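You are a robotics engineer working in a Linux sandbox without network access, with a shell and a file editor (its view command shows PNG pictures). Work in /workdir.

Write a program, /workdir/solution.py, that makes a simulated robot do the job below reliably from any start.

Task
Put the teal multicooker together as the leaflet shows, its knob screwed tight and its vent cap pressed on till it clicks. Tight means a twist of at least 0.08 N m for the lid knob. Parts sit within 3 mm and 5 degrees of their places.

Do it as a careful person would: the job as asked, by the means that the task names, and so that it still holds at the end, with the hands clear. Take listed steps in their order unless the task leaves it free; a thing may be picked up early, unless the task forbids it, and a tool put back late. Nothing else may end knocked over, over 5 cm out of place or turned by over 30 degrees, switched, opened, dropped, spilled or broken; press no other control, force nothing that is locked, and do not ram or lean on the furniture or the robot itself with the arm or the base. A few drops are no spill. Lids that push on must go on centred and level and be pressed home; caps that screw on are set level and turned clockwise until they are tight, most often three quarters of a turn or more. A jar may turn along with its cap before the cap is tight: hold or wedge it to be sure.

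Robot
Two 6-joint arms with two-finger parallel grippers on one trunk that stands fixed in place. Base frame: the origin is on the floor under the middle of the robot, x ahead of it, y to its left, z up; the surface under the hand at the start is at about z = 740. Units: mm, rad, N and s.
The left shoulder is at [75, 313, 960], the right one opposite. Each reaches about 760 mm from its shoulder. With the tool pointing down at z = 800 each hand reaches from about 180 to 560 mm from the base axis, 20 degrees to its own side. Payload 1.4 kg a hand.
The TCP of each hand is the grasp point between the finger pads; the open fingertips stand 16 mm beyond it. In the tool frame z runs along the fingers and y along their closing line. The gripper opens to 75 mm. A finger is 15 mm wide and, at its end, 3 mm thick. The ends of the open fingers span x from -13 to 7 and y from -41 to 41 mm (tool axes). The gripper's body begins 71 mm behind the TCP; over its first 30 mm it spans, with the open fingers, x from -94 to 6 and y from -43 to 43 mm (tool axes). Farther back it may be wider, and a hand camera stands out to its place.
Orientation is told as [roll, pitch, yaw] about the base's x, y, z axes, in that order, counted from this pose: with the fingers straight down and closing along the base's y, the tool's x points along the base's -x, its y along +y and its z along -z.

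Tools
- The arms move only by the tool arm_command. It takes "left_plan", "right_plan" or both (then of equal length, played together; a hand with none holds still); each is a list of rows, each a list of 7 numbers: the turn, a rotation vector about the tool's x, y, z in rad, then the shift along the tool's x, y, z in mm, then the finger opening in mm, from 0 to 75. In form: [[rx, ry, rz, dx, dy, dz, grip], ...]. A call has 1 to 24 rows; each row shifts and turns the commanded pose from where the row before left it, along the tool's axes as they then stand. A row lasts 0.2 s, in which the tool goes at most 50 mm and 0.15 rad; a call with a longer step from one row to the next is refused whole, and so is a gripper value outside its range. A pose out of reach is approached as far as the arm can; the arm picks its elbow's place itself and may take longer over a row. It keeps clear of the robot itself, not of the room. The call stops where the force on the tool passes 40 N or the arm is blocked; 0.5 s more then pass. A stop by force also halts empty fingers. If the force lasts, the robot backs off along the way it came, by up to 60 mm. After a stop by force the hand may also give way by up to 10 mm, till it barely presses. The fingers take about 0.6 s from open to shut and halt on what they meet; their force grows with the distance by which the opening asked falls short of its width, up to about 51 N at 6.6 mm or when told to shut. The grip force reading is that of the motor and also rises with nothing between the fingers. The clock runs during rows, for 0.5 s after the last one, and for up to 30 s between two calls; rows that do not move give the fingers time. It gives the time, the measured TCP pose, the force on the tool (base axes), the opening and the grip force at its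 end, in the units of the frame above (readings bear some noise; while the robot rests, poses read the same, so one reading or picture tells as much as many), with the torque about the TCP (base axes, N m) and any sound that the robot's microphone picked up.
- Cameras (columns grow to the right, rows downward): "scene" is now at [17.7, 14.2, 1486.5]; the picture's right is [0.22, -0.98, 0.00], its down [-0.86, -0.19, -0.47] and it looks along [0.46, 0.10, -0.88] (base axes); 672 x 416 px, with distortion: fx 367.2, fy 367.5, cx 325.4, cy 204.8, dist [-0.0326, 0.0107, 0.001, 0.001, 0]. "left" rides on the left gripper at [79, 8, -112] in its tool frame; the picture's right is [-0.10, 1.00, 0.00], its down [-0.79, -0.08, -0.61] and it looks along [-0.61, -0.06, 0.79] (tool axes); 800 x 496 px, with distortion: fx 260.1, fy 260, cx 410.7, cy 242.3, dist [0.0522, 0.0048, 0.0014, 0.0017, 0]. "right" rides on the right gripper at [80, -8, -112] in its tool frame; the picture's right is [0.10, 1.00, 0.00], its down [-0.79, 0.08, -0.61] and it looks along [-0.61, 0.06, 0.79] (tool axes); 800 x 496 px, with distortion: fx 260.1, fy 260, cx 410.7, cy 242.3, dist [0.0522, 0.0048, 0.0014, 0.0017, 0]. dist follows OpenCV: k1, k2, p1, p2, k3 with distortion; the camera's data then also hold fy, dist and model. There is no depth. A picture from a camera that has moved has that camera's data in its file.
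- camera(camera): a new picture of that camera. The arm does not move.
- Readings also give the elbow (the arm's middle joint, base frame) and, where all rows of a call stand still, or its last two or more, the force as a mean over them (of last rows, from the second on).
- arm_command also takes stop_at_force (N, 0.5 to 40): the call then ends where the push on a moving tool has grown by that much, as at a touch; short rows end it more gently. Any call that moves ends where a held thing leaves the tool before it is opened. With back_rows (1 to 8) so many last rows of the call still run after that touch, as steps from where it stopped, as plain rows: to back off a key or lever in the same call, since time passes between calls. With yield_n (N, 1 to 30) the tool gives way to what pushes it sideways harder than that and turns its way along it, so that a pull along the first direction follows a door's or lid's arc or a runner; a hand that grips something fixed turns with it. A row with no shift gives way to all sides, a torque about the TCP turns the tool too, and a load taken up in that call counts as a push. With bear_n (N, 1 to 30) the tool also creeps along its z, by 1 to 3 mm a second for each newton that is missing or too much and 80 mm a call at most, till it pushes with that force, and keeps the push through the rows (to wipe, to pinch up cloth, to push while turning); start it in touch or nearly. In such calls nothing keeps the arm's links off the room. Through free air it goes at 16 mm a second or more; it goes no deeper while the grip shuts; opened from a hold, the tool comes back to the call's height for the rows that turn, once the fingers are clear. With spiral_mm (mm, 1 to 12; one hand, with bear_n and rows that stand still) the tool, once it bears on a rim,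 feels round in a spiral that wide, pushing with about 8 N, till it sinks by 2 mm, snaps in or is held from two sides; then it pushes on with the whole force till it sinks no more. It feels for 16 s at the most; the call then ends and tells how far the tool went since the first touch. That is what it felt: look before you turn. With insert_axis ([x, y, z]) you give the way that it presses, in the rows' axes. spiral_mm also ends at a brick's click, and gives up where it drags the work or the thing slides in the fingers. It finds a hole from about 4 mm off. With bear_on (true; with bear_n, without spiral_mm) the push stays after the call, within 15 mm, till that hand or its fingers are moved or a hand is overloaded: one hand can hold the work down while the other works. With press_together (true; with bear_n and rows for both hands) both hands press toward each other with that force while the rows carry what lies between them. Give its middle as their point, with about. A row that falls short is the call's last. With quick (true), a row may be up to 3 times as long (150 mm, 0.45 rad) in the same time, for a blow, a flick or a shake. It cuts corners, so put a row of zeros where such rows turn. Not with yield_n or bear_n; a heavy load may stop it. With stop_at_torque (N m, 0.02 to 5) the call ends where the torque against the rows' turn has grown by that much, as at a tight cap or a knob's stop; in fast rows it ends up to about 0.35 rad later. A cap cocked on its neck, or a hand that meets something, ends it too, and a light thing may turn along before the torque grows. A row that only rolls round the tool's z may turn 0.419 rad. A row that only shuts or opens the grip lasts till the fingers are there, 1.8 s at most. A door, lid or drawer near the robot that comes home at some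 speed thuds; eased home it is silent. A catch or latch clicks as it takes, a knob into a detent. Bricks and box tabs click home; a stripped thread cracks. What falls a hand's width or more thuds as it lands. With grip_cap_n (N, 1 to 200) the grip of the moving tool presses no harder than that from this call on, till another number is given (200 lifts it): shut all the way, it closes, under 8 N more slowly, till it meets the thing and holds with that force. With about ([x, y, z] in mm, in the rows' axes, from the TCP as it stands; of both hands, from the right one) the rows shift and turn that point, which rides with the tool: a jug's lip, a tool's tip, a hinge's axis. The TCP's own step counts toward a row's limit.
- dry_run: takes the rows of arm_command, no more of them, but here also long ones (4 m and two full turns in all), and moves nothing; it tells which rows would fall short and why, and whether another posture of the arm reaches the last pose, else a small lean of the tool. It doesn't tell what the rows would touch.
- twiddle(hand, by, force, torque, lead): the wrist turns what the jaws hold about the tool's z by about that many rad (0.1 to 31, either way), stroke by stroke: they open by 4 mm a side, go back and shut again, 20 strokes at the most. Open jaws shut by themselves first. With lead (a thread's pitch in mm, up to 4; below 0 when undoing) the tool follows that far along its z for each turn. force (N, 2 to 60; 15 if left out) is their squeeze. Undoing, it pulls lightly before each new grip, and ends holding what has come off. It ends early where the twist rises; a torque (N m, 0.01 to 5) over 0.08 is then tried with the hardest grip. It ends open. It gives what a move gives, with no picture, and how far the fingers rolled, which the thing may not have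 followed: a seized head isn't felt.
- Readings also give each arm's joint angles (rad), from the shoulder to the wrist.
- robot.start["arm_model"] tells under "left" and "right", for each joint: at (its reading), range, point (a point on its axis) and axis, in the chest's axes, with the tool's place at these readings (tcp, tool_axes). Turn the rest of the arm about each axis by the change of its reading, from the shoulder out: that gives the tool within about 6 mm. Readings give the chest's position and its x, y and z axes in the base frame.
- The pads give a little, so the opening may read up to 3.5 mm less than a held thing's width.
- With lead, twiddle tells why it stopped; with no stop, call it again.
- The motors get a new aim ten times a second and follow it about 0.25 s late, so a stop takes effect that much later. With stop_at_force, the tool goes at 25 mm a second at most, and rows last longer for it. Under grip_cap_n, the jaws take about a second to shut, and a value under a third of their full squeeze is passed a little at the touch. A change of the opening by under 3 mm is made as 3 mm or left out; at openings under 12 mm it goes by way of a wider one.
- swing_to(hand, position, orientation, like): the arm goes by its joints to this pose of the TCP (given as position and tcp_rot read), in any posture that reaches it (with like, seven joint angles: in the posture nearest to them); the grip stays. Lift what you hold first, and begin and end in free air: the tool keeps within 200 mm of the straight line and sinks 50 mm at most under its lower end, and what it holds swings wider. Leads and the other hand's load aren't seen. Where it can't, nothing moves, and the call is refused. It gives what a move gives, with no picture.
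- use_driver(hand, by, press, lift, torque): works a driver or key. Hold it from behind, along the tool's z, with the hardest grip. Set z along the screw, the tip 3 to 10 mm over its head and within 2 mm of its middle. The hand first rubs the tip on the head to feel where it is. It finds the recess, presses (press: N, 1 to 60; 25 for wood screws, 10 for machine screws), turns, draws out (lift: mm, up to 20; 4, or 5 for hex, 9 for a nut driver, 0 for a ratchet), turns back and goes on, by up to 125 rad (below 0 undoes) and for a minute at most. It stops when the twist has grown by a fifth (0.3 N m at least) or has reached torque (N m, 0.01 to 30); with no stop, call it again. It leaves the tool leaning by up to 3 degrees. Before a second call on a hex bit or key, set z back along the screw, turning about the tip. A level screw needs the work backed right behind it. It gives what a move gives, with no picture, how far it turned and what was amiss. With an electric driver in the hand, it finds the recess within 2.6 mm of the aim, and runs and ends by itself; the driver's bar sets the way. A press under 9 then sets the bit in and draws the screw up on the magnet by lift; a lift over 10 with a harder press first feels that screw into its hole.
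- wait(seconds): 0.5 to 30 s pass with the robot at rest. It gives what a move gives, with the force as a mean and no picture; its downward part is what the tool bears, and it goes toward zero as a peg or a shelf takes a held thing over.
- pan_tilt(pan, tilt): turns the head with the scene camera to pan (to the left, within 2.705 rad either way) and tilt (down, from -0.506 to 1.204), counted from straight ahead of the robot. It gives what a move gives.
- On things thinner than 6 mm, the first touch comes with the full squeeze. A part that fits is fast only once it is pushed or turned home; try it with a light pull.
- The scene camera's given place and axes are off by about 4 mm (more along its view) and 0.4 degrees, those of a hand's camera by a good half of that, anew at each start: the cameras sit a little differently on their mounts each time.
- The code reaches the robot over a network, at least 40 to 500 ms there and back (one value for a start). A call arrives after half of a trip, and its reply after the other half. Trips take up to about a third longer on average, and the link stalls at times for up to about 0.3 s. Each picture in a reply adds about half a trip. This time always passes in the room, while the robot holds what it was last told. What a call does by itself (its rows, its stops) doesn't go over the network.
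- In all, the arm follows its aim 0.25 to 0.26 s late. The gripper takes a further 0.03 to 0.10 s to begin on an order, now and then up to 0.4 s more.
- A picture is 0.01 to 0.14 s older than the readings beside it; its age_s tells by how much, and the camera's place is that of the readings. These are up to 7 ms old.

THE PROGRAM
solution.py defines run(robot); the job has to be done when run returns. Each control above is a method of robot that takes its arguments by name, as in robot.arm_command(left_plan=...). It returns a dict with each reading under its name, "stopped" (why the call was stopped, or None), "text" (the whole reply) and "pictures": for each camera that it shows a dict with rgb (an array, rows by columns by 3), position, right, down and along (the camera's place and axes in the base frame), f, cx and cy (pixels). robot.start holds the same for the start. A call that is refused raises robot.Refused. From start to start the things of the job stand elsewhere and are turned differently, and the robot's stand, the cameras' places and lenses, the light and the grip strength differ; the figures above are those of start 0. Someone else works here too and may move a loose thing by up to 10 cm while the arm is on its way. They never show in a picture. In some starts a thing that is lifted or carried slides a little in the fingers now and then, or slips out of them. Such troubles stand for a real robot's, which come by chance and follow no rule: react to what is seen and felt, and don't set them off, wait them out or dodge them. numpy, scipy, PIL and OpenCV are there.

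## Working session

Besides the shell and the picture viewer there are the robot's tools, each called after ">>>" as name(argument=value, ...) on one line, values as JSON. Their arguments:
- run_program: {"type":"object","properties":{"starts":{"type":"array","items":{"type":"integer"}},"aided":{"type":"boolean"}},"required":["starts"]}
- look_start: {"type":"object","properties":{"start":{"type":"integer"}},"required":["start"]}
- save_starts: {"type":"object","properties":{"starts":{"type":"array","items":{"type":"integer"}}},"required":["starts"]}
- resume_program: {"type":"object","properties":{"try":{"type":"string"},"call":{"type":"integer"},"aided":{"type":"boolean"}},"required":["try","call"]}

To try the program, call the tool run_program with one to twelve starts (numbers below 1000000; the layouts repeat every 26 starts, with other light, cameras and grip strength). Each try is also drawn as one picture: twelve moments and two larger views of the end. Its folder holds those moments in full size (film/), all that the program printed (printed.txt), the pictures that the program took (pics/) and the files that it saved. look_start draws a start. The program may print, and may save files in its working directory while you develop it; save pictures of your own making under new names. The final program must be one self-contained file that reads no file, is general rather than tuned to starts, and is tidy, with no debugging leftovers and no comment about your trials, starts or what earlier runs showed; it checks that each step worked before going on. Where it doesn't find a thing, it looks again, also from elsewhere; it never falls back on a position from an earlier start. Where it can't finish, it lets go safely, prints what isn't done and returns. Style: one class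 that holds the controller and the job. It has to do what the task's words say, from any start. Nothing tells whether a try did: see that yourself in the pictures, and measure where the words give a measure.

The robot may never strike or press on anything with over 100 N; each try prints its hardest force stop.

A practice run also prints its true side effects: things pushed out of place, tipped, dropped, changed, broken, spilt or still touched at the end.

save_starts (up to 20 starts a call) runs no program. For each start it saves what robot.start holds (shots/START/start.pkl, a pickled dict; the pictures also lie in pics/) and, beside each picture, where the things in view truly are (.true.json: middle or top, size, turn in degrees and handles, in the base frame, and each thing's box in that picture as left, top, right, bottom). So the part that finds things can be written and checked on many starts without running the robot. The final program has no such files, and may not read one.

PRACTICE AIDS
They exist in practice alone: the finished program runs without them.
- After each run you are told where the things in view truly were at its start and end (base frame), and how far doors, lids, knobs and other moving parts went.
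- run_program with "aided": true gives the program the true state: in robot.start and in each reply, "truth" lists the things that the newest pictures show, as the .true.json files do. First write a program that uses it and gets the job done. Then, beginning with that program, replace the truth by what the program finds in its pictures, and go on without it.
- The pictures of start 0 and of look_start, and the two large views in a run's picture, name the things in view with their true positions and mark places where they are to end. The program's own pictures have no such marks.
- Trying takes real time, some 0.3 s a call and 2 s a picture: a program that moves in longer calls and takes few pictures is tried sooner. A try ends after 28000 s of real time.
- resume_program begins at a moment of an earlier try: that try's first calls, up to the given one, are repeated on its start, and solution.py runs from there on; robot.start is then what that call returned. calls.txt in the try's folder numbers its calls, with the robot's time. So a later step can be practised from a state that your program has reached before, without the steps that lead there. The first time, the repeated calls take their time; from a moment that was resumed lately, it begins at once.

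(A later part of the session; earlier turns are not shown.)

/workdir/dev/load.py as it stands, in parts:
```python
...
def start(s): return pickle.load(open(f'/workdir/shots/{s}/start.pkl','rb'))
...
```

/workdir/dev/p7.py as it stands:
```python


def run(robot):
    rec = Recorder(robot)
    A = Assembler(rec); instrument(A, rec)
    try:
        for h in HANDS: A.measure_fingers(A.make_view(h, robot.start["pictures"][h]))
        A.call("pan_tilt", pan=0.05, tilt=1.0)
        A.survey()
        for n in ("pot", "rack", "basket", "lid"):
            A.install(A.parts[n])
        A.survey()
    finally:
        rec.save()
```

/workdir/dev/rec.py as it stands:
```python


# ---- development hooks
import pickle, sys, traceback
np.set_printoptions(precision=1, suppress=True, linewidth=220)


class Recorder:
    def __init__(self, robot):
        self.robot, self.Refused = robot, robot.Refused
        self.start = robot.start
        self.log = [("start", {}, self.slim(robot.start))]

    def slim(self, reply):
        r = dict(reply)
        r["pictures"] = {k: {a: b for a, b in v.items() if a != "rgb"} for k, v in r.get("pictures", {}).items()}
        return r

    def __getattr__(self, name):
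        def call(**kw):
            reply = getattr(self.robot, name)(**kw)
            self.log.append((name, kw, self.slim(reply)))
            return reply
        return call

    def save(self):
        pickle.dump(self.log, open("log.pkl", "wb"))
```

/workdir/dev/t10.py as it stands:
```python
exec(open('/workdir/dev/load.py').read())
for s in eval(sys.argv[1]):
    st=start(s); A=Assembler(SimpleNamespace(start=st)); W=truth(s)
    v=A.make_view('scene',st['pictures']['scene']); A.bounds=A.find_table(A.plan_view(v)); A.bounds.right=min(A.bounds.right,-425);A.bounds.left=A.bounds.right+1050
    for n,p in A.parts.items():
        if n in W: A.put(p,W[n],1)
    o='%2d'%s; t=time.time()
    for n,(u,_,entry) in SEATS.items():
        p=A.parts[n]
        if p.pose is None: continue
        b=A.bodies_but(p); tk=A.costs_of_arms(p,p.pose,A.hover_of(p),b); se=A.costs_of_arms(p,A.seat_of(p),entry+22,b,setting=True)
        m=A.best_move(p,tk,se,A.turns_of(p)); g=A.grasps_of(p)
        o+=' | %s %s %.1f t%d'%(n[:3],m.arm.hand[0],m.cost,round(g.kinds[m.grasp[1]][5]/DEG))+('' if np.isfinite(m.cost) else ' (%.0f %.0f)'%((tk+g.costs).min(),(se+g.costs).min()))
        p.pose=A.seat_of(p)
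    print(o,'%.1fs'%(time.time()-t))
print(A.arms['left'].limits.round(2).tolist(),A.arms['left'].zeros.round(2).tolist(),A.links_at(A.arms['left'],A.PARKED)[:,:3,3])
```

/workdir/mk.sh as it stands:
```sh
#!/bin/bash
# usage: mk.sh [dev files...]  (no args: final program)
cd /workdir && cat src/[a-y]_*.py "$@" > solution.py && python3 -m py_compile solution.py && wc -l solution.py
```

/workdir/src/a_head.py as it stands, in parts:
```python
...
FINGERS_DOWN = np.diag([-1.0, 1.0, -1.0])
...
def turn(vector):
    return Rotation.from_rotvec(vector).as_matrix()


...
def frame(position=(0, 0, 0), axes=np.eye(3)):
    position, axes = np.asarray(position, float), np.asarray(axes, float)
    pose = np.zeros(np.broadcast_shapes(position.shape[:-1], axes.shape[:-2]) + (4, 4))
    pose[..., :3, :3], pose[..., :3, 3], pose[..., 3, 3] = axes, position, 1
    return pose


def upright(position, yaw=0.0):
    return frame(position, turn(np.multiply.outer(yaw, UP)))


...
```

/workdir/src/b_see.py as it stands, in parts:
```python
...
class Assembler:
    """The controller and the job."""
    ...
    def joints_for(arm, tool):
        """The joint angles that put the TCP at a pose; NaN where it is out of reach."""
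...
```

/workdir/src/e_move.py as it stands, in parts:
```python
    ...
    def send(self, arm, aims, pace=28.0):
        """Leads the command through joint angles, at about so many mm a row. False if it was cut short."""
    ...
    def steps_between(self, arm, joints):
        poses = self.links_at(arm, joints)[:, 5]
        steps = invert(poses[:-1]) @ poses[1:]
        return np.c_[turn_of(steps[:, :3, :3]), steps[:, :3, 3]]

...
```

```bash
cd /workdir && python3 - <<'EOF'
p='/workdir/src/a_head.py'; s=open(p).read()
s=s.replace('''    return Rotation.from_rotvec(vector).as_matrix()
''','''    """The matrix of a rotation vector, or of each in an array of them."""
    return Rotation.from_rotvec(np.nan_to_num(np.reshape(vector, (-1, 3)))).as_matrix().reshape(np.shape(vector) + (3,))
''')
open(p,'w').write(s)
EOF
python3 dev/t10.py "range(12)"
```

```text
 0 | pot l 4.8 t8 | rac r 4.7 t32 | bas l 3.7 t16 | lid r 4.9 t32 | cap r 7.1 t40 | kno l 3.9 t16 | cup l inf t-16 (2 5) | pad l 8.3 t32 0.5s
 1 | pot l 5.3 t16 | rac l inf t-16 (4 2) | bas l 4.4 t24 | lid l 5.1 t40 | cap l inf t-16 (inf 4) | kno r 9.2 t48 | cup l 6.2 t40 | pad l inf t-16 (3 inf) 0.4s
 2 | pot l 4.8 t8 | rac l 5.7 t32 | bas l 3.8 t16 | lid l 4.9 t24 | cap r 6.5 t32 | kno r 5.6 t32 | cup l inf t-16 (2 5) | pad l 4.0 t8 0.6s
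 3 | pot l 6.2 t24 | rac r 5.5 t32 | bas l 4.7 t24 | lid l inf t-16 (1 3) | cap r 8.3 t40 | kno r 6.9 t40 | cup l 6.0 t40 | pad l inf t-16 (2 inf) 0.3s
 4 | pot l 5.1 t16 | rac r 6.3 t40 | bas l 3.9 t16 | lid l 6.5 t24 | cap r 8.6 t48 | kno r 8.2 t48 | cup l 6.0 t40 | pad l inf t-16 (3 inf) 0.4s
 5 | pot l 5.6 t16 | rac r 3.6 t24 | bas l 4.1 t16 | lid r 6.9 t-16 | cap r 5.1 t16 | kno r 4.7 t24 | cup l inf t-16 (2 inf) | pad l 4.1 t16 0.5s
 6 | pot l 5.0 t8 | rac r 3.6 t24 | bas l 3.8 t16 | lid r 3.6 t24 | cap r 5.3 t24 | kno r 5.0 t24 | cup l 6.0 t40 | pad l inf t-16 (inf 2) 0.5s
 7 | pot l 5.2 t16 | rac r 4.5 t32 | bas l 3.8 t16 | lid l 4.3 t24 | cap r 7.1 t40 | kno l 5.7 t32 | cup l 8.3 t40 | pad l 11.2 t48 0.5s
 8 | pot l 5.6 t16 | rac r 6.7 t40 | bas l 4.2 t24 | lid l 4.4 t32 | cap r 7.1 t40 | kno r 8.4 t48 | cup l 7.6 t40 | pad l inf t-16 (2 3) 0.3s
 9 | pot l 5.0 t8 | rac r 4.5 t32 | bas l 3.6 t16 | lid l inf t-16 (2 2) | cap r 6.3 t32 | kno l 6.8 t40 | cup l 7.8 t40 | pad l 3.7 t16 0.5s
10 | pot l 6.5 t24 | rac l inf t-16 (3 3) | bas l 4.6 t24 | lid l 4.5 t32 | cap l 9.4 t48 | kno l inf t-16 (2 5) | cup l 10.5 t48 | pad l inf t-16 (2 5) 0.3s
11 | pot l 4.9 t8 | rac r 4.9 t32 | bas l 3.7 t16 | lid l 3.6 t16 | cap r 5.7 t32 | kno l 4.3 t16 | cup l inf t-16 (6 inf) | pad l 4.7 t16 0.5s
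[[-2.58, 3.02], [-1.54, 2.06], [0.03, 3.05], [-1.54, 1.54], [0.03, 3.11], [-2.06, 2.06]] [0.0, -0.0, 0.24, -0.24, 1.6, -0.0] [[  59.9  299.9  919.1]
 [  79.9  299.9  960. ]
 [ -10.6  299.9 1208. ]
 [ 144.   299.9 1407.3]
 [ 211.3  299.9 1376.5]
 [ 344.2  304.3 1267.3]]
```

```bash
cd /workdir && cat > /tmp/a.py <<'EOF'
exec(open('/workdir/dev/load.py').read())
np.set_printoptions(precision=3)
for s in range(4):
    st=start(s); A=Assembler(SimpleNamespace(start=st))
    for h,a in A.arms.items(): print(a.wrist,a.lengths,a.base,a.shoulder,a.zeros,a.joints-np.array(st[h+'_joint angles'])[[0,1,3,4,5,6]])
print(st['arm_model']['left']); print(st['left_position'],st['left_tcp_rot'],st['left_joint angles'])
EOF
python3 /tmp/a.py; ./mk.sh dev/rec.py dev/dbg.py dev/p7.py
```

```text
[ -44.039    0.039 -166.322] [263.978 252.259  73.998] [ 60.  300.  919.4] [20.025 -0.    40.9  ] [-0.    -0.     0.24  -0.24   1.602 -0.   ] [-0.     0.    -0.    -0.001  0.    -0.   ]
[ -44.021    0.012 -166.332] [263.996 252.235  73.972] [  60.  -300.   919.4] [20.032  0.    40.9  ] [-0.     0.     0.24  -0.24   1.579  0.   ] [-0.     0.001 -0.001  0.002  0.001 -0.001]
[ -43.98    -0.084 -166.278] [263.999 252.225  74.027] [ 59.9 299.9 919.1] [19.972 -0.    40.9  ] [-0.    -0.     0.241 -0.24   1.568 -0.   ] [-0.     0.     0.001 -0.     0.    -0.   ]
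[ -44.053   -0.03  -166.277] [263.992 252.176  73.969] [  59.9 -300.1  919.1] [19.972  0.    40.9  ] [ 0.    -0.001  0.241 -0.24   1.558 -0.   ] [ 0.001 -0.     0.001 -0.002  0.     0.   ]
[ -43.997    0.    -166.287] [263.957 252.214  73.999] [ 60.  299.8 919.2] [19.981 -0.    40.9  ] [-0.    -0.     0.24  -0.24   1.592 -0.   ] [-0.002  0.002 -0.002  0.001  0.    -0.   ]
[ -43.968    0.043 -166.38 ] [264.064 252.168  73.964] [  60.  -300.2  919.2] [19.972 -0.    40.9  ] [-0.    -0.     0.24  -0.24   1.577 -0.   ] [ 0.     0.001 -0.     0.001 -0.002  0.001]
[ -43.993    0.055 -166.314] [263.976 252.162  74.067] [ 60.1 300.1 919.3] [19.946 -0.    40.9  ] [ 0.    -0.001  0.241 -0.241  1.6    0.   ] [-0.001 -0.003  0.001 -0.002  0.001  0.001]
[ -44.082    0.045 -166.295] [264.037 252.165  74.053] [  60.1 -299.9  919.3] [19.954  0.    40.9  ] [ 0.    -0.001  0.241 -0.24   1.56   0.   ] [-0.001  0.001 -0.001  0.    -0.001 -0.001]
{'at': [-0.53267, 0.08988, 0.0, 1.70117, 1.34879, 1.58546, -0.53163], 'range': [[-2.58309, 3.01942], [-1.53589, 2.05949], [0.0, 0.0], [0.03491, 3.05433], [-1.53589, 1.53589], [0.03491, 3.10669], [-2.05949, 2.05949]], 'point': [[60.0, 300.0, -40.9], [77.2, 310.1, 0.0], [77.2, 310.1, 0.0], [97.7, 322.2, 262.9], [314.9, 450.2, 268.0], [349.0, 470.4, 194.0], [314.8, 450.8, 158.7]], 'axis': [[0.0, 0.0, -1.0], [-0.5078, 0.8615, 0.0], [0.0, 0.0, 0.0], [-0.5078, 0.8615, 0.0], [-0.5078, 0.8615, 0.0], [0.8615, 0.5078, 0.0017], [0.006, -0.0135, 0.9999]], 'slides': [False, False, False, False, False, False, False], 'tcp': [270.0, 452.5, 27.9], 'tool_axes': [[-1.0, -0.001, 0.006], [-0.0009, 0.9999, 0.0135], [-0.006, 0.0135, -0.9999]]}
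[269.9, 452.7, 987.9] [0.014, 0.005, 0.002] [-0.532, 0.091, 0.0, 1.702, 1.349, 1.585, -0.532]
1376 solution.py
```

>>> run_program(starts=[6], aided=true)

```text
start 6: the program ran to its end; ended at 197 s after 117 calls; force stops 0; side effects: none; picture: runs/011_start6/film.png
truly, at the start (base frame, mm): mini multicooker middle [396.0, 50.0, 792.0], turned -58.0 degrees; inner pot middle [310.0, 351.0, 782.0], turned -176.0 degrees; steam rack middle [538.0, -189.0, 765.0], turned -101.0 degrees; steamer basket middle [557.0, 305.0, 763.0], turned 92.0 degrees; steel lid middle [410.0, -375.0, 763.0], turned -128.0 degrees; drip cup middle [428.0, 472.0, 766.0], turned -67.0 degrees; rice paddle middle [613.0, 99.0, 807.0], turned 126.0 degrees; vent cap middle [432.0, -159.0, 749.0], turned 140.0 degrees; lid knob middle [591.0, -329.0, 755.0], turned 128.0 degrees; rice cooker cord middle [604.0, 688.0, 922.0]
truly, at the end (base frame, mm): mini multicooker middle [396.0, 50.0, 792.0], turned -58.0 degrees; inner pot middle [398.0, 51.0, 822.0], turned 158.0 degrees; steamer basket middle [398.0, 50.0, 870.0], turned 50.0 degrees; steel lid middle [428.0, -340.0, 763.0], turned -136.0 degrees; drip cup middle [428.0, 472.0, 766.0], turned -67.0 degrees; rice paddle middle [613.0, 99.0, 807.0], turned 126.0 degrees; vent cap middle [432.0, -159.0, 749.0], turned 140.0 degrees; lid knob middle [591.0, -329.0, 755.0], turned 128.0 degrees
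```

```bash
cd /workdir && cat runs/011_start6/printed.txt; cut -c1-260 runs/011_start6/trace.txt
```

```text
  4 look scene  
  4 TAKE pot left cost 4.9 heading 30 kind 63.8 tilt 8 yaw 30 t 3
  5   travel left [-50.1   2.6 222.   75.6 159.7   2.2] bias [-3.2 -0.2  0.1  1.5  2.2 -3.3]
  6 look left pot0.77 coo0.49 bas0.60 pad0.68 cup0.93  | pot [308.2 361.8 740. ]  ERR [-1.8 10.8  0.5] ttilt 0
  7   slide l miss [-0.5 -1.   0.3] bias [-2.5 -1.3  2.  -3.5 -2.3 -1.4] push 0.0 gap 22.2  
  8 look left pot0.64 bas0.56 pad0.61 cup0.97  | pot [309.6 362.5 740. ]  ERR [-0.4 11.5  0.5] ttilt 0
  9   slide l miss [ 0.1 -0.4 -0.4] bias [-3.4  0.  -0.8 -0.2 -3.4 -0.3] push 0.0 gap 22.2  
 10 look left pot0.60 bas0.49 pad0.77 cup0.87  | pot [309.3 362.8 740. ]  ERR [-0.7 11.8  0.5] ttilt 0
 11   TEXT None ['left_mean force: [-0.73, 0.25, 0.29]', 'right_mean force: [0.46, 0.48, 0.24]']
 11   fingers 0 2.9
 12 look left pot0.62 bas0.53 pad0.79  | pot [310.9 363.7 739.9]  inhand [  8.7 -64.5  86.1] [ 0.2  0.2 -0. ] ERR [-1.1 10.9 -0.6] ttilt 0
 13   slide l miss [ 1.4  0.6 -1.5] bias [-2.4 -5.6 -0.9  6.8 -4.6 -0.3] push 1.5 gap 2.9  
 14 look left pot0.75 bas0.64 pad0.75  | pot [312.1 364.6 763.6]  inhand [  8.2 -64.4  86. ] [ 0.1 -0.  -0. ] ERR [-1.  11.7  0.1] ttilt 0
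 14 SET pot
 15   travel left [ 53.4  41.7 140.6 113.  147.2  52.1] bias [-0.8 -4.1  2.6  0.5 -1.2  0.7]
 16 look left coo0.75 pot0.62 bas0.72 lid0.68 cup0.45  | pot [396.3  57.7 864.5] off [ 3.2  1.4 86.5] tilt 0.7 yaw 0.0 inhand [  8.1 -64.4  86. ] [ 0.1  0.1 -0.1] ERR [-4.6  5.2  1. ] ttilt 1 | cooker [393.   56.3 740. ]  ERR [-5.1  5.   2.5] ttilt 0 dyaw -0
 17   slide l miss [-0.3 -0.  -1.4] bias [-2.2 -6.5  2.3  1.   0.6 -0.2] push 1.5 gap 2.9 off [-0.3 -0.  72.6] tilt 0.2 yaw 0.0 
 18 look left coo0.72 pot0.60 bas0.71 lid0.56 cup0.38  | pot [393.2  56.2 850.6] off [ 0.2 -0.2 72.6] tilt 0.1 yaw 0.0 inhand [  8.1 -64.5  86. ] [ 0.2  0.1 -0.1] ERR [-3.8  5.1  1.1] ttilt 1 | cooker [393.   56.3 740. ]  ERR [-5.1  5.   2.5] ttilt 0 dyaw -0
 19   slide l miss [1.2 0.6 0.6] bias [-1.4 -5.8  3.3  1.6  2.7  0.4] push 1.5 gap 2.9 off [ 1.2  0.6 70.6] tilt 0.2 yaw 0.0 
 20   slide l miss [ 0.1 -0.3 -0.9] bias [-3.5 -4.2 -1.4  6.5  5.4 -1.9] push 1.5 gap 2.9 off [ 0.1 -0.3 69.1] tilt 0.2 yaw 0.0 
 21   slide l miss [0.6 0.7 2.4] bias [-3.5 -4.2 -1.4  6.5  5.4 -1.9] push 1.5 gap 2.9 off [ 0.6  0.7 62.4] tilt 0.2 yaw 0.0 
 22   slide l miss [1.6 0.  3.1] bias [-3.5 -4.2 -1.4  6.5  5.4 -1.9] push 1.5 gap 2.9 off [ 1.6  0.  45.4] tilt 0.4 yaw 0.0 
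 23   slide l miss [ 0.3 -1.   3.1] bias [-3.5 -4.2 -1.4  6.5  5.4 -1.9] push 1.5 gap 2.9 off [ 0.3 -1.  25.4] tilt 0.4 yaw 0.0 
 24   slide l miss [ 0.7 -0.4  3. ] bias [-3.5 -4.2 -1.4  6.5  5.4 -1.9] push 1.5 gap 2.9 off [ 0.7 -0.4  5.4] tilt 0.3 yaw 0.0 
 25   slide l miss [ 0.6 -0.4  6.5] bias [-3.5 -4.2 -1.4  6.5  5.4 -1.9] push 1.5 gap 2.9 off [ 0.6 -0.4  1.5] tilt 0.3 yaw 0.0 
 26   slide l miss [-0.7  1.3  0.2] bias [-3.5 -4.2 -1.4  6.5  5.4 -1.9] push 0.0 gap 2.9 off [-0.   0.9  1.7] tilt 0.2 yaw 0.0 
 27   TEXT None ['left_mean force: [1.39, -0.66, 0.25]', 'right_mean force: [0.41, 0.7, 0.03]']
 27   fingers 16 16.0
 28   slide l miss [-1.7  0.9 -0.9] bias [-3.5 -6.8 -0.6  0.3  4.9 -1.3] push 0.0 gap 16.0  
 29 look left coo0.62 pot0.86 bas0.66 pad0.85 rac0.85 cup0.42  | pot [393.1  58.  780. ] off [0.1 0.4 2. ] tilt 0.4 yaw 0.0 ERR [-4.8  7.2  0.5] ttilt 0
 29 TAKE rack right cost 3.6 heading 15 kind 0 tilt 24 yaw 90 t 7
 31   travel right [ 23.2  69.5 147.2  55.5 157.2  -2.7] bias [0.  1.9 1.3 1.5 1.4 1.6]
 32   slide r miss [-0.9  1.2 -0. ] bias [-1.7  1.   3.6 -3.  -0.1  1.7] push 0.0 gap 34.4  
 33 look right coo0.75 rac0.88 pad0.77 bas0.44 kno0.79  | rack [ 534.3 -184.3  740. ]  ERR [-3.7  4.7  3.8] ttilt 0
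 34   slide r miss [-1.1  0.2 -3.3] bias [-1.7 -5.3  4.5 -3.8 -1.7 -0.2] push 0.0 gap 34.4  
 35   slide r miss [-0.6 -0.7 -1.6] bias [-2.3 -4.6 -2.8  4.   2.1 -0.5] push 0.0 gap 34.4  
 36 look right coo0.78 rac0.86 pad0.68 bas0.41 kno0.89  | rack [ 534.3 -183.   740. ]  ERR [-3.7  6.   3.8] ttilt 0
 37   slide r miss [ 1.6 -0.3  3.9] bias [ 0.8  3.2 -4.7  5.9 -4.   4.2] push 0.0 gap 34.4  
 38   slide r miss [-0.8 -0.4  0.4] bias [ 0.3  4.3 -4.6  2.3 -1.6  3.7] push 0.0 gap 34.4  
 39 look right coo0.82 rac0.83 pad0.68 bas0.45 kno0.84  | rack [ 534.3 -182.6  740. ]  ERR [-3.7  6.4  3.8] ttilt 0
 40   slide r miss [1.  0.9 1.4] bias [-0.1  4.4 -0.2 -0.9 -3.6  3.9] push 0.0 gap 34.4  
 41   slide r miss [ 0.6  0.3 -0.1] bias [-1.7  2.3  3.2 -2.2  0.6  3.1] push 0.0 gap 34.4  
 42   TEXT None ['left_mean force: [0.12, 0.22, 0.54]', 'right_mean force: [-0.52, -0.14, 0.47]']
 42   fingers 0 14.6
 43 look right coo0.72 rac0.87 pad0.54 bas0.31 kno0.84  | rack [ 533.9 -182.4  740.3]  inhand [16.5  0.1 45.8] [ 0.   0.5 -0. ] ERR [-3.9  5.6  4.1] ttilt 0
 44   slide r miss [-3.2 -0.9 -6.4] bias [-1.9 -6.8 -0.5 -0.1  1.   4. ] push 0.5 gap 14.6  
 45   slide r miss [0.5 0.4 0.4] bias [ -3.4 -10.2   7.7  -7.5   3.5   3.5] push 0.5 gap 14.6  
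 46 look right coo0.73 rac0.84 pad0.69 bas0.41 kno0.82  | rack [ 534.8 -181.8  766.1]  inhand [16.7  0.1 45.7] [ 0.1  0.9 -0.1] ERR [-3.8  6.3  4.9] ttilt 0
 46 SET rack
 47   travel right [ 84.1  57.  126.7  80.1 153.2   2. ] bias [ 0.4 -2.7  5.4 -7.8  0.2 -1.9]
 48 look right coo0.75 rac0.85 pot0.63 pad0.43 bas0.61 cup0.78  | rack [397.6  58.2 890.1] off [  4.   -0.1 106.1] tilt 0.6 yaw 0.0 inhand [16.6 -0.  45.4] [0.1 0.5 0. ] ERR [-3.6  6.9  5.8] ttilt 2 | pot [393.4  58.4 780. ] off [-0.3  0.2  2. ] tilt 0.3 yaw 0
 49   slide r miss [-0.6  0.3 -1.2] bias [-0.3 -0.9 -1.6 -1.3 -1.   0.5] push 0.5 gap 14.6 off [-0.6  0.3 86.8] tilt 0.1 yaw 0.0 
 50 look right coo0.71 rac0.86 pot0.70 pad0.45 bas0.52 cup0.80  | rack [392.8  58.6 871. ] off [-0.8  0.3 86.7] tilt 0.4 yaw 0.0 inhand [16.5 -0.  45.3] [0.  0.3 0.1] ERR [-4.2  6.4  5.7] ttilt 1 | pot [393.4  58.2 780.2] off [-0.3 -0.1  2.2] tilt 0.3 yaw 0.0 
 51   slide r miss [-0.1  0.3  1.8] bias [-0.7  0.   2.4 -5.6 -1.1  0. ] push 0.5 gap 14.6 off [-0.1  0.3 85.8] tilt 0.0 yaw 0.0 
 52   slide r miss [ 0.7  0.7 -0.8] bias [-0.4 -0.9  0.9 -0.9 -1.4  0.2] push 0.5 gap 14.6 off [ 0.7  0.7 83.2] tilt 0.2 yaw 0.0 
 53   slide r miss [-0.7 -0.8 -2.2] bias [-0.4 -1.9 -3.6  1.3 -2.1  3.4] push 0.5 gap 14.6 off [-0.7 -0.8 81.8] tilt 0.2 yaw 0.0 
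 54   slide r miss [-0.5 -0.9 -1. ] bias [-0.1 -2.8 -4.5 -0.4 -1.5  1.4] push 0.5 gap 14.6 off [-0.5 -0.9 83. ] tilt 0.2 yaw 0.0 
 55   slide r miss [1.1 0.7 1.4] bias [-1.  -4.1  1.7 -3.1  2.7 -1. ] push 0.5 gap 14.6 off [ 1.1  0.7 85.4] tilt 0.3 yaw 0.0 
 56   slide r miss [0.4 1.4 1.3] bias [-3.3 -5.5  7.6 -5.4  4.9  0.4] push 0.5 gap 14.6 off [ 0.4  1.4 85.3] tilt 0.2 yaw 0.0 
 57   slide r miss [-1.6 -0.9 -3.4] bias [-1.7 -6.8 -0.2 -1.2 -0.4 -1.3] push 0.5 gap 14.6 off [-1.6 -0.9 80.6] tilt 0.5 yaw 0.0 
 58   slide r miss [-0.8 -1.1 -1.8] bias [-2.6 -6.8 -4.9  0.1  2.1 -0.9] push 0.5 gap 14.6 off [-0.8 -1.1 82.2] tilt 0.3 yaw 0.0 
 59   slide r miss [0.8 0.2 1.6] bias [-0.6 -7.6  1.1 -4.3 -1.4  2.1] push 0.5 gap 14.6 off [ 0.8  0.2 85.6] tilt 0.2 yaw 0.0 
 60   slide r miss [-0.3  1.7  2.3] bias [-0.6 -7.6  1.1 -4.3 -1.4  2.1] push 0.5 gap 14.6 off [-0.3  1.7 77.9] tilt 0.3 yaw 0.0 
 61   slide r miss [1.4 0.  0.8] bias [-0.6 -7.6  1.1 -4.3 -1.4  2.1] push 0.5 gap 14.6 off [ 1.4  0.  74.8] tilt 0.4 yaw 0.0 
 62   slide r miss [-0.1  2.   4.6] bias [-0.6 -7.6  1.1 -4.3 -1.4  2.1] push 0.5 gap 14.6 off [-0.1  2.  59.4] tilt 0.6 yaw 0.0 
 63   slide r miss [ 0.8 -0.6  0.8] bias [-0.6 -7.6  1.1 -4.3 -1.4  2.1] push 0.0 gap 14.6 off [ 0.7  1.3 60.2] tilt 0.6 yaw 0.0 
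 64   TEXT None ['left_mean force: [-0.09, -0.45, 0.14]', 'right_mean force: [1.83, 2.0, 0.19]']
 64   fingers 25.6 25.6
 65   slide r miss [ 0.   0.1 -0.6] bias [-0.1 -5.3 -4.9  1.9 -3.3  2.6] push 0.0 gap 25.6  
 66 look right coo0.84 pot0.83 rac0.79 pad0.59 bas0.55 cup0.78  | rack [393.3  60.  783.8] off [-0.5  1.7 -0.5] tilt 0.4 yaw 0.0 ERR [-3.6  8.1  3.6] ttilt 0
 66 TAKE basket left cost 3.5 heading 15 kind 64.8 tilt 16 yaw 15 t 11
 68   travel left [-11.6  73.7 137.6  67.4 152.4   9.7] bias [-0.3 -1.5  2.7 -2.6 -1.   2.5]
 69 look left bas0.91 pad0.58 cup0.76  | basket [554.6 311.5 740. ]  ERR [-2.4  6.5  0. ] ttilt 0
 70   slide l miss [ 1.2  1.  -0. ] bias [-0.5 -1.1  1.2  3.3  4.7 -2. ] push 0.0 gap 21.9  
 71 look left bas0.87 pad0.84 cup0.58  | basket [554.6 312.  740. ]  ERR [-2.4  7.   0. ] ttilt 0
 72   slide l miss [ 0.2 -0.5  1.2] bias [-0.6  0.7  2.2  1.   2.8 -2.3] push 0.0 gap 21.9  
 73 look left bas0.83 cup0.58  | basket [554.6 312.  740. ]  ERR [-2.4  7.   0. ] ttilt 0
 74   TEXT None ['left_mean force: [-0.95, -0.24, 0.35]', 'right_mean force: [0.38, 0.08, 0.48]']
 74   fingers 0 3.6
 75 look left bas0.83 cup0.57  | basket [554.8 312.1 740.1]  inhand [  8.6 -64.7  43.7] [ 0.5 -0.1 -0.1] ERR [-2.3  7.3  0.1] ttilt 0
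 76   slide l miss [-1.8 -0.1 -3.7] bias [-0.7 -3.  -3.1  6.7  2.7  1. ] push 0.7 gap 3.6  
 77 look left bas0.77 pad0.73 cup0.56  | basket [552.2 312.2 761.5]  inhand [  8.6 -64.8  43.6] [ 0.6 -0.2 -0.2] ERR [-1.8  7.5  0.5] ttilt 1
 77 SET basket
 78   travel left [ 52.6  39.3 151.4  87.  154.6  -1.7] bias [ 0.   1.6 -1.2  2.4 -2.  -0.7]
 79 look left coo0.35 bas0.89 pot0.53 rac0.16 pad0.71 lid0.84  | basket [393.6  58.5 889.8] off [-0.2  0.1 42.5] tilt 0.3 yaw 0.0 inhand [  8.9 -64.8  43.3] [ 0.7 -0.1 -0.2] ERR [-4.4  7.6  0.8] ttilt 0 | pot [393.6  58.3 780.3] off [ 0.  -0.1  2.3] tilt 0.3 y
 80   slide l miss [1.5 0.1 1.4] bias [ 0.9  1.4  3.6  1.4 -1.7  4.2] push 0.7 gap 3.6 off [ 1.5  0.1 26.4] tilt 0.3 yaw 0.0 
 81 look left coo0.52 bas0.90 pot0.29 pad0.75 lid0.80  | basket [394.9  58.3 874. ] off [ 1.1 -0.2 26.7] tilt 0.2 yaw 0.0 inhand [  9.  -64.8  43.2] [ 0.7 -0.  -0.3] ERR [-4.2  7.3 -0. ] ttilt 0 | pot [393.6  58.4 780.3] off [ 0.1 -0.1  2.3] tilt 0.3 yaw 0.0 E
 82   slide l miss [-0.4  0.3 -1.1] bias [ 0.6  1.7 -0.4  4.9 -1.6  6. ] push 0.7 gap 3.6 off [-0.4  0.3 19.9] tilt 0.0 yaw 0.0 
 83   slide l miss [1.5 0.9 0. ] bias [ 0.6  1.7 -0.4  4.9 -1.6  6. ] push 0.7 gap 3.6 off [ 1.5  0.9 11. ] tilt 0.2 yaw 0.0 
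 84   slide l miss [0.5 0.2 4.3] bias [ 0.6  1.7 -0.4  4.9 -1.6  6. ] push 0.7 gap 3.6 off [ 0.5  0.2 -0.7] tilt 0.1 yaw 0.0 
 85   slide l miss [-0.1 -0.2 -0. ] bias [ 0.6  1.7 -0.4  4.9 -1.6  6. ] push 0.0 gap 3.6 off [ 0.4 -0.  -0.8] tilt 0.2 yaw 0.0 
 86   TEXT None ['left_mean force: [-0.96, 0.88, 0.5]', 'right_mean force: [0.32, 0.01, 0.48]']
 86   fingers 16 15.6
 87   slide l miss [-2.3  1.4 -4. ] bias [-0.3 -2.6 -6.1  3.4  2.2 -0.1] push 0.0 gap 15.6  
 88 look left coo0.56 bas0.97 pad0.77 lid0.74  | basket [394.1  58.  847.5] off [ 0.4 -0.5  0.3] tilt 0.4 yaw 0.0 ERR [-3.8  8.1  0.5] ttilt 0
 88 TAKE lid right cost 5.2 heading 75 kind 0 tilt 24 yaw 0 t 14
 90   travel right [ -30.7   40.5  191.2   77.9  195.7 -162. ] bias [ 0.5  3.  -2.6 -3.7  1.  -0.7]
 91 look right lid0.85 coo0.69 kno0.97  | lid [ 406.  -368.8  740. ]  ERR [-4.   6.2  0. ] ttilt 0 dyaw 128
 92   slide r miss [ 0.7 -0.7  1. ] bias [ 0.5  8.2 -6.3  1.9  2.8 -1.4] push 0.0 gap 39.5  
 93 look right lid0.82 coo0.87 kno0.99  | lid [ 406. -369.  740.]  ERR [-4.  6.  0.] ttilt 0 dyaw 128
 94   slide r miss [ 0.3 -1.1  1.2] bias [ 1.5 10.8 -5.3  0.1  5.4 -0.1] push 0.0 gap 39.5  
 95   slide r miss [-1.   0.6 -1.4] bias [ 2.4  6.1 -3.7 -2.5  2.2 -1.5] push 0.0 gap 39.5  
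 96 look right lid0.76 kno0.97 cap0.98  | lid [ 406.  -369.2  740. ]  ERR [-4.   5.8  0. ] ttilt 0 dyaw 128
 97   slide r miss [-0.5  1.  -1.4] bias [-0.7  2.4 -2.9 -2.7  4.5 -4.1] push 0.0 gap 39.5  
 98   slide r miss [ 0.9 -0.5  0.1] bias [ 1.2  2.5 -2.9 -0.8  1.8  2.4] push 0.0 gap 39.5  
 99   TEXT None ['left_mean force: [0.08, -0.36, -0.4]', 'right_mean force: [0.51, 0.01, -0.23]']
 99   fingers 0 20.9
100 look right lid0.76 kno0.97 cap0.98  | lid [ 405.9 -369.2  739.8]  inhand [11.3 -0.3 36.3] [ 0.2 -0.4 -0.1] ERR [-4.2  5.6 -0.2] ttilt 0 dyaw 128
101   slide r miss [-0.5  0.9 -1.2] bias [-0.5  1.1 -5.6  2.5  1.8  0.5] push 1.0 gap 20.9  
102 look right lid0.73 kno0.95  | lid [ 404.6 -368.8  763.2]  inhand [11.2 -0.4 36.1] [ 0.2 -0.4 -0.1] ERR [-4.3  6.   0.2] ttilt 0 dyaw 128
102 SET lid
103   TEXT stopped in row 7 (right hand): the held thing left the tool; the commanded pose is now the measured one ['stopped in row 7 (right hand): the held thing left the tool; the commanded pose is now the measured one']
104   travel right [ 87.8  60.8 112.3  97.8 132.2  54.4] bias [ 1.4  3.2  7.4  1.3 -2.9  1.2]
105 look right lid0.09 coo0.81 bas0.92 cup0.76  | lid [395.   59.1 916.6] off [ 1.2  1.1 30. ] tilt 0.3 yaw -0.1 inhand [11.2 -0.4 36.1] [ 0.2 -0.4 -0.1] ERR [-33.1 399.  176.6] ttilt 0 dyaw 78 | basket [394.   57.4 847.6] off [ 0.4 -0.9  0.3] tilt 0.3 yaw 0.0
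106   slide r miss [1.1 0.  0.3] bias [ 3.2 -0.8 14.9 -3.2 -3.7 -0.5] push 1.0 gap 0.0 off [ 1.1  0.  14.3] tilt 0.1 yaw -0.2 
107 look right coo0.83 lid0.28 bas0.99 cup0.73  | lid [394.6  59.3 899.5] off [ 0.9  1.4 12.8] tilt 0.1 yaw -0.1 inhand [11.2 -0.4 36.1] [ 0.2 -0.4 -0.1] ERR [-33.4 399.3 159.5] ttilt 0 dyaw 78 | basket [394.1  57.3 847.8] off [ 0.4 -1.   0.5] tilt 0.2 yaw 0.0
108   slide r miss [-0.7  0.8 -2.6] bias [ 1.1 -6.4 16.4 -3.  -3.4  1.1] push 1.0 gap 0.0 off [-0.7  0.8  7.4] tilt 0.3 yaw 0.2 
109   slide r miss [ 0.5 -0.4 -1.6] bias [ 1.9 -6.9 12.3  1.3 -2.5 -0.1] push 1.0 gap 0.0 off [ 0.5 -0.4  8.4] tilt 0.0 yaw -0.2 
110   slide r miss [0.8 0.4 1.9] bias [ 1.9 -6.9 12.3  1.3 -2.5 -0.1] push 1.0 gap 0.0 off [0.8 0.4 1.9] tilt 0.1 yaw -0.1 
111   slide r miss [0.6 0.  1.7] bias [ 1.9 -6.9 12.3  1.3 -2.5 -0.1] push 1.0 gap 0.0 off [ 0.6  0.  -3.3] tilt 0.1 yaw -0.1 
112   slide r miss [-2.8 -2.5 -2.5] bias [ 1.9 -6.9 12.3  1.3 -2.5 -0.1] push 0.0 gap 0.0 off [-2.2 -2.5 -5.8] tilt 0.8 yaw -0.0 
113   TEXT None ['left_mean force: [-0.01, 0.05, 0.15]', 'right_mean force: [-1.79, -2.76, -1.02]']
113   fingers 31.9 31.9
114   slide r miss [-1.7 -2.6 -2.6] bias [ 2.5 -2.2 -2.2  4.  -2.2  0.1] push 0.0 gap 31.9  
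115 look right coo0.90 lid0.24 bas1.00 pad0.58 cup0.76  | lid [392.1  56.1 886.8] off [-1.7 -1.8  0. ] tilt 0.0 yaw -0.1 ERR [-35.9 396.1 146.8] ttilt 0 dyaw 78
117 look scene coo0.73 lid0.62 bas1.00 pad0.80 cup0.99 kno1.00 cap0.90 
```

```bash
cd /workdir && cat > dev/p8.py <<'EOF'


def run(robot):
    rec = Recorder(robot)
    A = Assembler(rec); arm = A.arms["right"]; out = open("trace.txt", "w")
    T = upright((420, -60, 950), 0.6) @ frame(axes=turn((0, -0.25, 0)) @ FINGERS_DOWN)
    q = A.joints_for(arm, T); A.send(arm, [q]); Rz = T[:3, :3].T
    def rows(*ds):
        A.call("arm_command", right_plan=[[0, 0, 0, *map(float, Rz @ np.array(d, float)), 75] for d in ds])
        return np.r_[arm.read[:3, 3] - T[:3, 3], (arm.joints - q) * 1000]
    def rep(name, n, f):
        r = np.array([f() for i in range(n)]); print(name, "mean", r.mean(0), "std", r.std(0), file=out); print(r[:5, :3].ravel(), file=out)
    u = np.array([0, 0, 1.0])
    rep("up15 down15", 12, lambda: rows(15 * u, 0 * u, -15 * u))
    rep("zero", 5, lambda: rows(0 * u, 0 * u))
    rep("up15 slow down", 12, lambda: rows(15 * u, 0 * u, *[-1.5 * u] * 10))
    rep("up4 down4", 12, lambda: rows(4 * u, 0 * u, -4 * u))
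    rep("up1 down1", 12, lambda: rows(1 * u, 0 * u, -1 * u))
    rep("up15 down15 still", 12, lambda: rows(15 * u, 0 * u, -15 * u, *[0 * u] * 8))
    def dith():
        ph = np.arange(1, 21); amp = 0.012 * (1 - ph / 20); J = np.vstack([q, q + (amp * np.sin(ph * np.pi / 2))[:, None] * np.ones(6)])
        A.call("arm_command", right_plan=[[*map(float, s), 75] for s in A.steps_between(arm, J)])
        return np.r_[arm.read[:3, 3] - T[:3, 3], (arm.joints - q) * 1000]
    rep("dither", 12, dith)
    for d in ((0, 0, -0.5), (0.5, 0, 0), (0, 0.5, 0), (-0.25, 0, 0)):
        r = np.array([rows(d) for i in range(16)]); print(d, file=out); print(r[:, :3].T, file=out)
    rec.save()
EOF
./mk.sh dev/rec.py dev/p8.py
```

```text
1329 solution.py
```

>>> run_program(starts=[6])

```text
start 6: the program ran to its end; ended at 267 s after 142 calls; force stops 0; side effects: none; picture: runs/012_start6/film.png
truly, at the start (base frame, mm): mini multicooker middle [396.0, 50.0, 792.0], turned -58.0 degrees; inner pot middle [310.0, 351.0, 782.0], turned -176.0 degrees; steam rack middle [538.0, -189.0, 765.0], turned -101.0 degrees; steamer basket middle [557.0, 305.0, 763.0], turned 92.0 degrees; steel lid middle [410.0, -375.0, 763.0], turned -128.0 degrees; drip cup middle [428.0, 472.0, 766.0], turned -67.0 degrees; rice paddle middle [613.0, 99.0, 807.0], turned 126.0 degrees; vent cap middle [432.0, -159.0, 749.0], turned 140.0 degrees; lid knob middle [591.0, -329.0, 755.0], turned 128.0 degrees; rice cooker cord middle [604.0, 688.0, 922.0]
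truly, at the end (base frame, mm): mini multicooker middle [396.0, 50.0, 792.0], turned -58.0 degrees; inner pot middle [310.0, 351.0, 782.0], turned -176.0 degrees; steam rack middle [538.0, -189.0, 765.0], turned -101.0 degrees; steamer basket middle [557.0, 305.0, 763.0], turned 92.0 degrees; steel lid middle [410.0, -375.0, 763.0], turned -128.0 degrees; drip cup middle [428.0, 472.0, 766.0], turned -67.0 degrees; rice paddle middle [613.0, 99.0, 807.0], turned 126.0 degrees; vent cap middle [432.0, -159.0, 749.0], turned 140.0 degrees; lid knob middle [591.0, -329.0, 755.0], turned 128.0 degrees; rice cooker plug middle [524.0, 670.0, 963.0], turned 90.0 degrees; leaflet middle [736.0, -220.0, 873.0], turned 90.0 degrees; rice cooker cord middle [604.0, 688.0, 922.0]
```

```bash
cd /workdir && cat runs/012_start6/trace.txt
```

```text
up15 down15 mean [ 0.2 -0.9  0.4 -1.1  2.4 -5.5  6.6 -2.1 -0.7] std [0.6 0.9 1.1 1.9 3.6 7.  4.1 0.7 0.8]
[-0.1 -1.6  0.5  0.6 -1.5  1.3 -0.8 -2.1 -1.8 -0.8 -2.1 -0.8  0.3 -1.3  2. ]
zero mean [-0.2  0.4 -1.5  1.9  8.2 -7.3  6.2 -2.  -0.2] std [0.  0.  0.  0.1 0.1 0.2 0.1 0.  0.1]
[-0.1  0.4 -1.5 -0.1  0.4 -1.5 -0.2  0.4 -1.5 -0.2  0.5 -1.5 -0.2  0.5 -1.5]
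up15 slow down mean [ -1.4  -0.7  -4.3   1.7  -0.3  17.3 -10.4  -2.9  -0.3] std [ 0.8  0.4  2.1  0.9  4.1 13.5 10.4  1.   0.6]
[-0.9 -0.7 -2.3 -0.3 -0.5 -2.2 -1.1 -0.2 -3.3 -0.7 -0.1 -3.3 -1.9 -0.7 -3.9]
up4 down4 mean [ -1.6  -1.3  -7.6   0.3  -7.7  41.9 -31.9  -1.6  -0.5] std [0.4 0.4 0.7 1.  1.2 3.5 2.5 0.6 0.7]
[-1.5 -1.1 -7.1 -2.1 -0.4 -7.8 -1.8 -1.  -7.5 -2.2 -1.2 -9.  -1.1 -1.8 -7.3]
up1 down1 mean [ -1.8  -1.6  -7.6  -0.1  -8.8  43.9 -32.3  -1.5  -1.5] std [0.3 0.4 0.7 1.1 1.1 1.5 1.9 0.4 0.4]
[-1.7 -1.9 -7.1 -1.8 -1.8 -7.1 -1.7 -2.  -7.  -1.5 -1.8 -7.1 -1.5 -1.8 -7.1]
up15 down15 still mean [ -1.9  -1.5  -7.5   0.2  -8.4  42.7 -30.9  -1.7  -0.8] std [0.5 0.3 0.9 0.8 0.7 3.  3.  0.3 0.6]
[-1.6 -1.8 -8.1 -1.6 -1.1 -7.4 -2.  -1.5 -7.1 -2.1 -1.7 -7.4 -2.7 -2.  -8.1]
dither mean [ -1.2  -1.2  -7.2  -0.2  -6.6  38.7 -30.1  -1.4  -0.9] std [0.6 0.4 0.9 1.4 2.2 3.7 3.5 1.8 1.5]
[-2.2 -1.3 -7.  -1.6 -1.4 -5.5 -2.  -0.6 -8.2 -1.9 -0.2 -5.7 -1.7 -1.1 -8.2]
(0, 0, -0.5)
[[ -1.   -0.6  -0.2  -0.2  -0.1  -0.1   0.5   0.9   0.7  -0.1  -0.1  -0.2  -0.2   0.   -0.1  -0.1]
 [ -1.2  -1.6  -1.6  -1.6  -1.2  -1.2   0.1  -0.9  -0.7  -1.1  -1.1  -1.1  -1.5  -1.5  -1.5  -1.6]
 [ -7.2  -7.6  -8.3  -8.4  -8.5  -8.5  -8.8  -9.6  -9.8 -12.3 -12.4 -13.4 -14.4 -15.3 -15.4 -15.4]]
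(0.5, 0, 0)
[[  0.8   0.5   0.5   0.7   0.7   2.6   2.6   2.6   3.    4.2   4.4   4.4   5.4   5.7   6.2   7.2]
 [ -1.7  -1.3  -1.3  -1.5  -1.5  -1.   -1.   -1.   -0.7  -0.4  -0.7  -0.7  -0.8  -0.5  -0.5   0.5]
 [-15.6 -15.5 -15.5 -15.7 -15.7 -14.6 -14.6 -14.6 -14.4 -15.3 -15.2 -15.2 -15.2 -15.1 -14.9 -15.4]]
(0, 0.5, 0)
[[  7.3   7.3   7.    7.7   7.7   7.6   7.6   7.4   7.5   7.6   8.6   8.3   8.2   8.7   8.4   9.3]
 [  0.2   0.2   0.6   1.5   1.5   1.9   2.    1.9   3.1   2.9   2.9   3.5   4.    4.2   4.7   5.4]
 [-15.6 -15.6 -15.5 -15.2 -15.1 -14.9 -14.9 -15.  -14.6 -14.6 -14.9 -14.9 -15.7 -15.4 -15.3 -15.2]]
(-0.25, 0, 0)
[[  9.    9.    9.    9.    8.8   8.2   8.2   7.5   7.5   7.5   7.4   7.4   7.1   6.8   6.8   5.2]
 [  5.9   6.    6.    6.    4.8   5.5   5.6   5.9   5.9   5.9   5.9   5.9   5.7   5.5   5.5   5.3]
 [-15.  -15.  -15.  -15.  -16.1 -16.2 -16.2 -16.8 -16.8 -16.8 -16.8 -16.9 -16.8 -17.6 -17.6 -17.8]]
```

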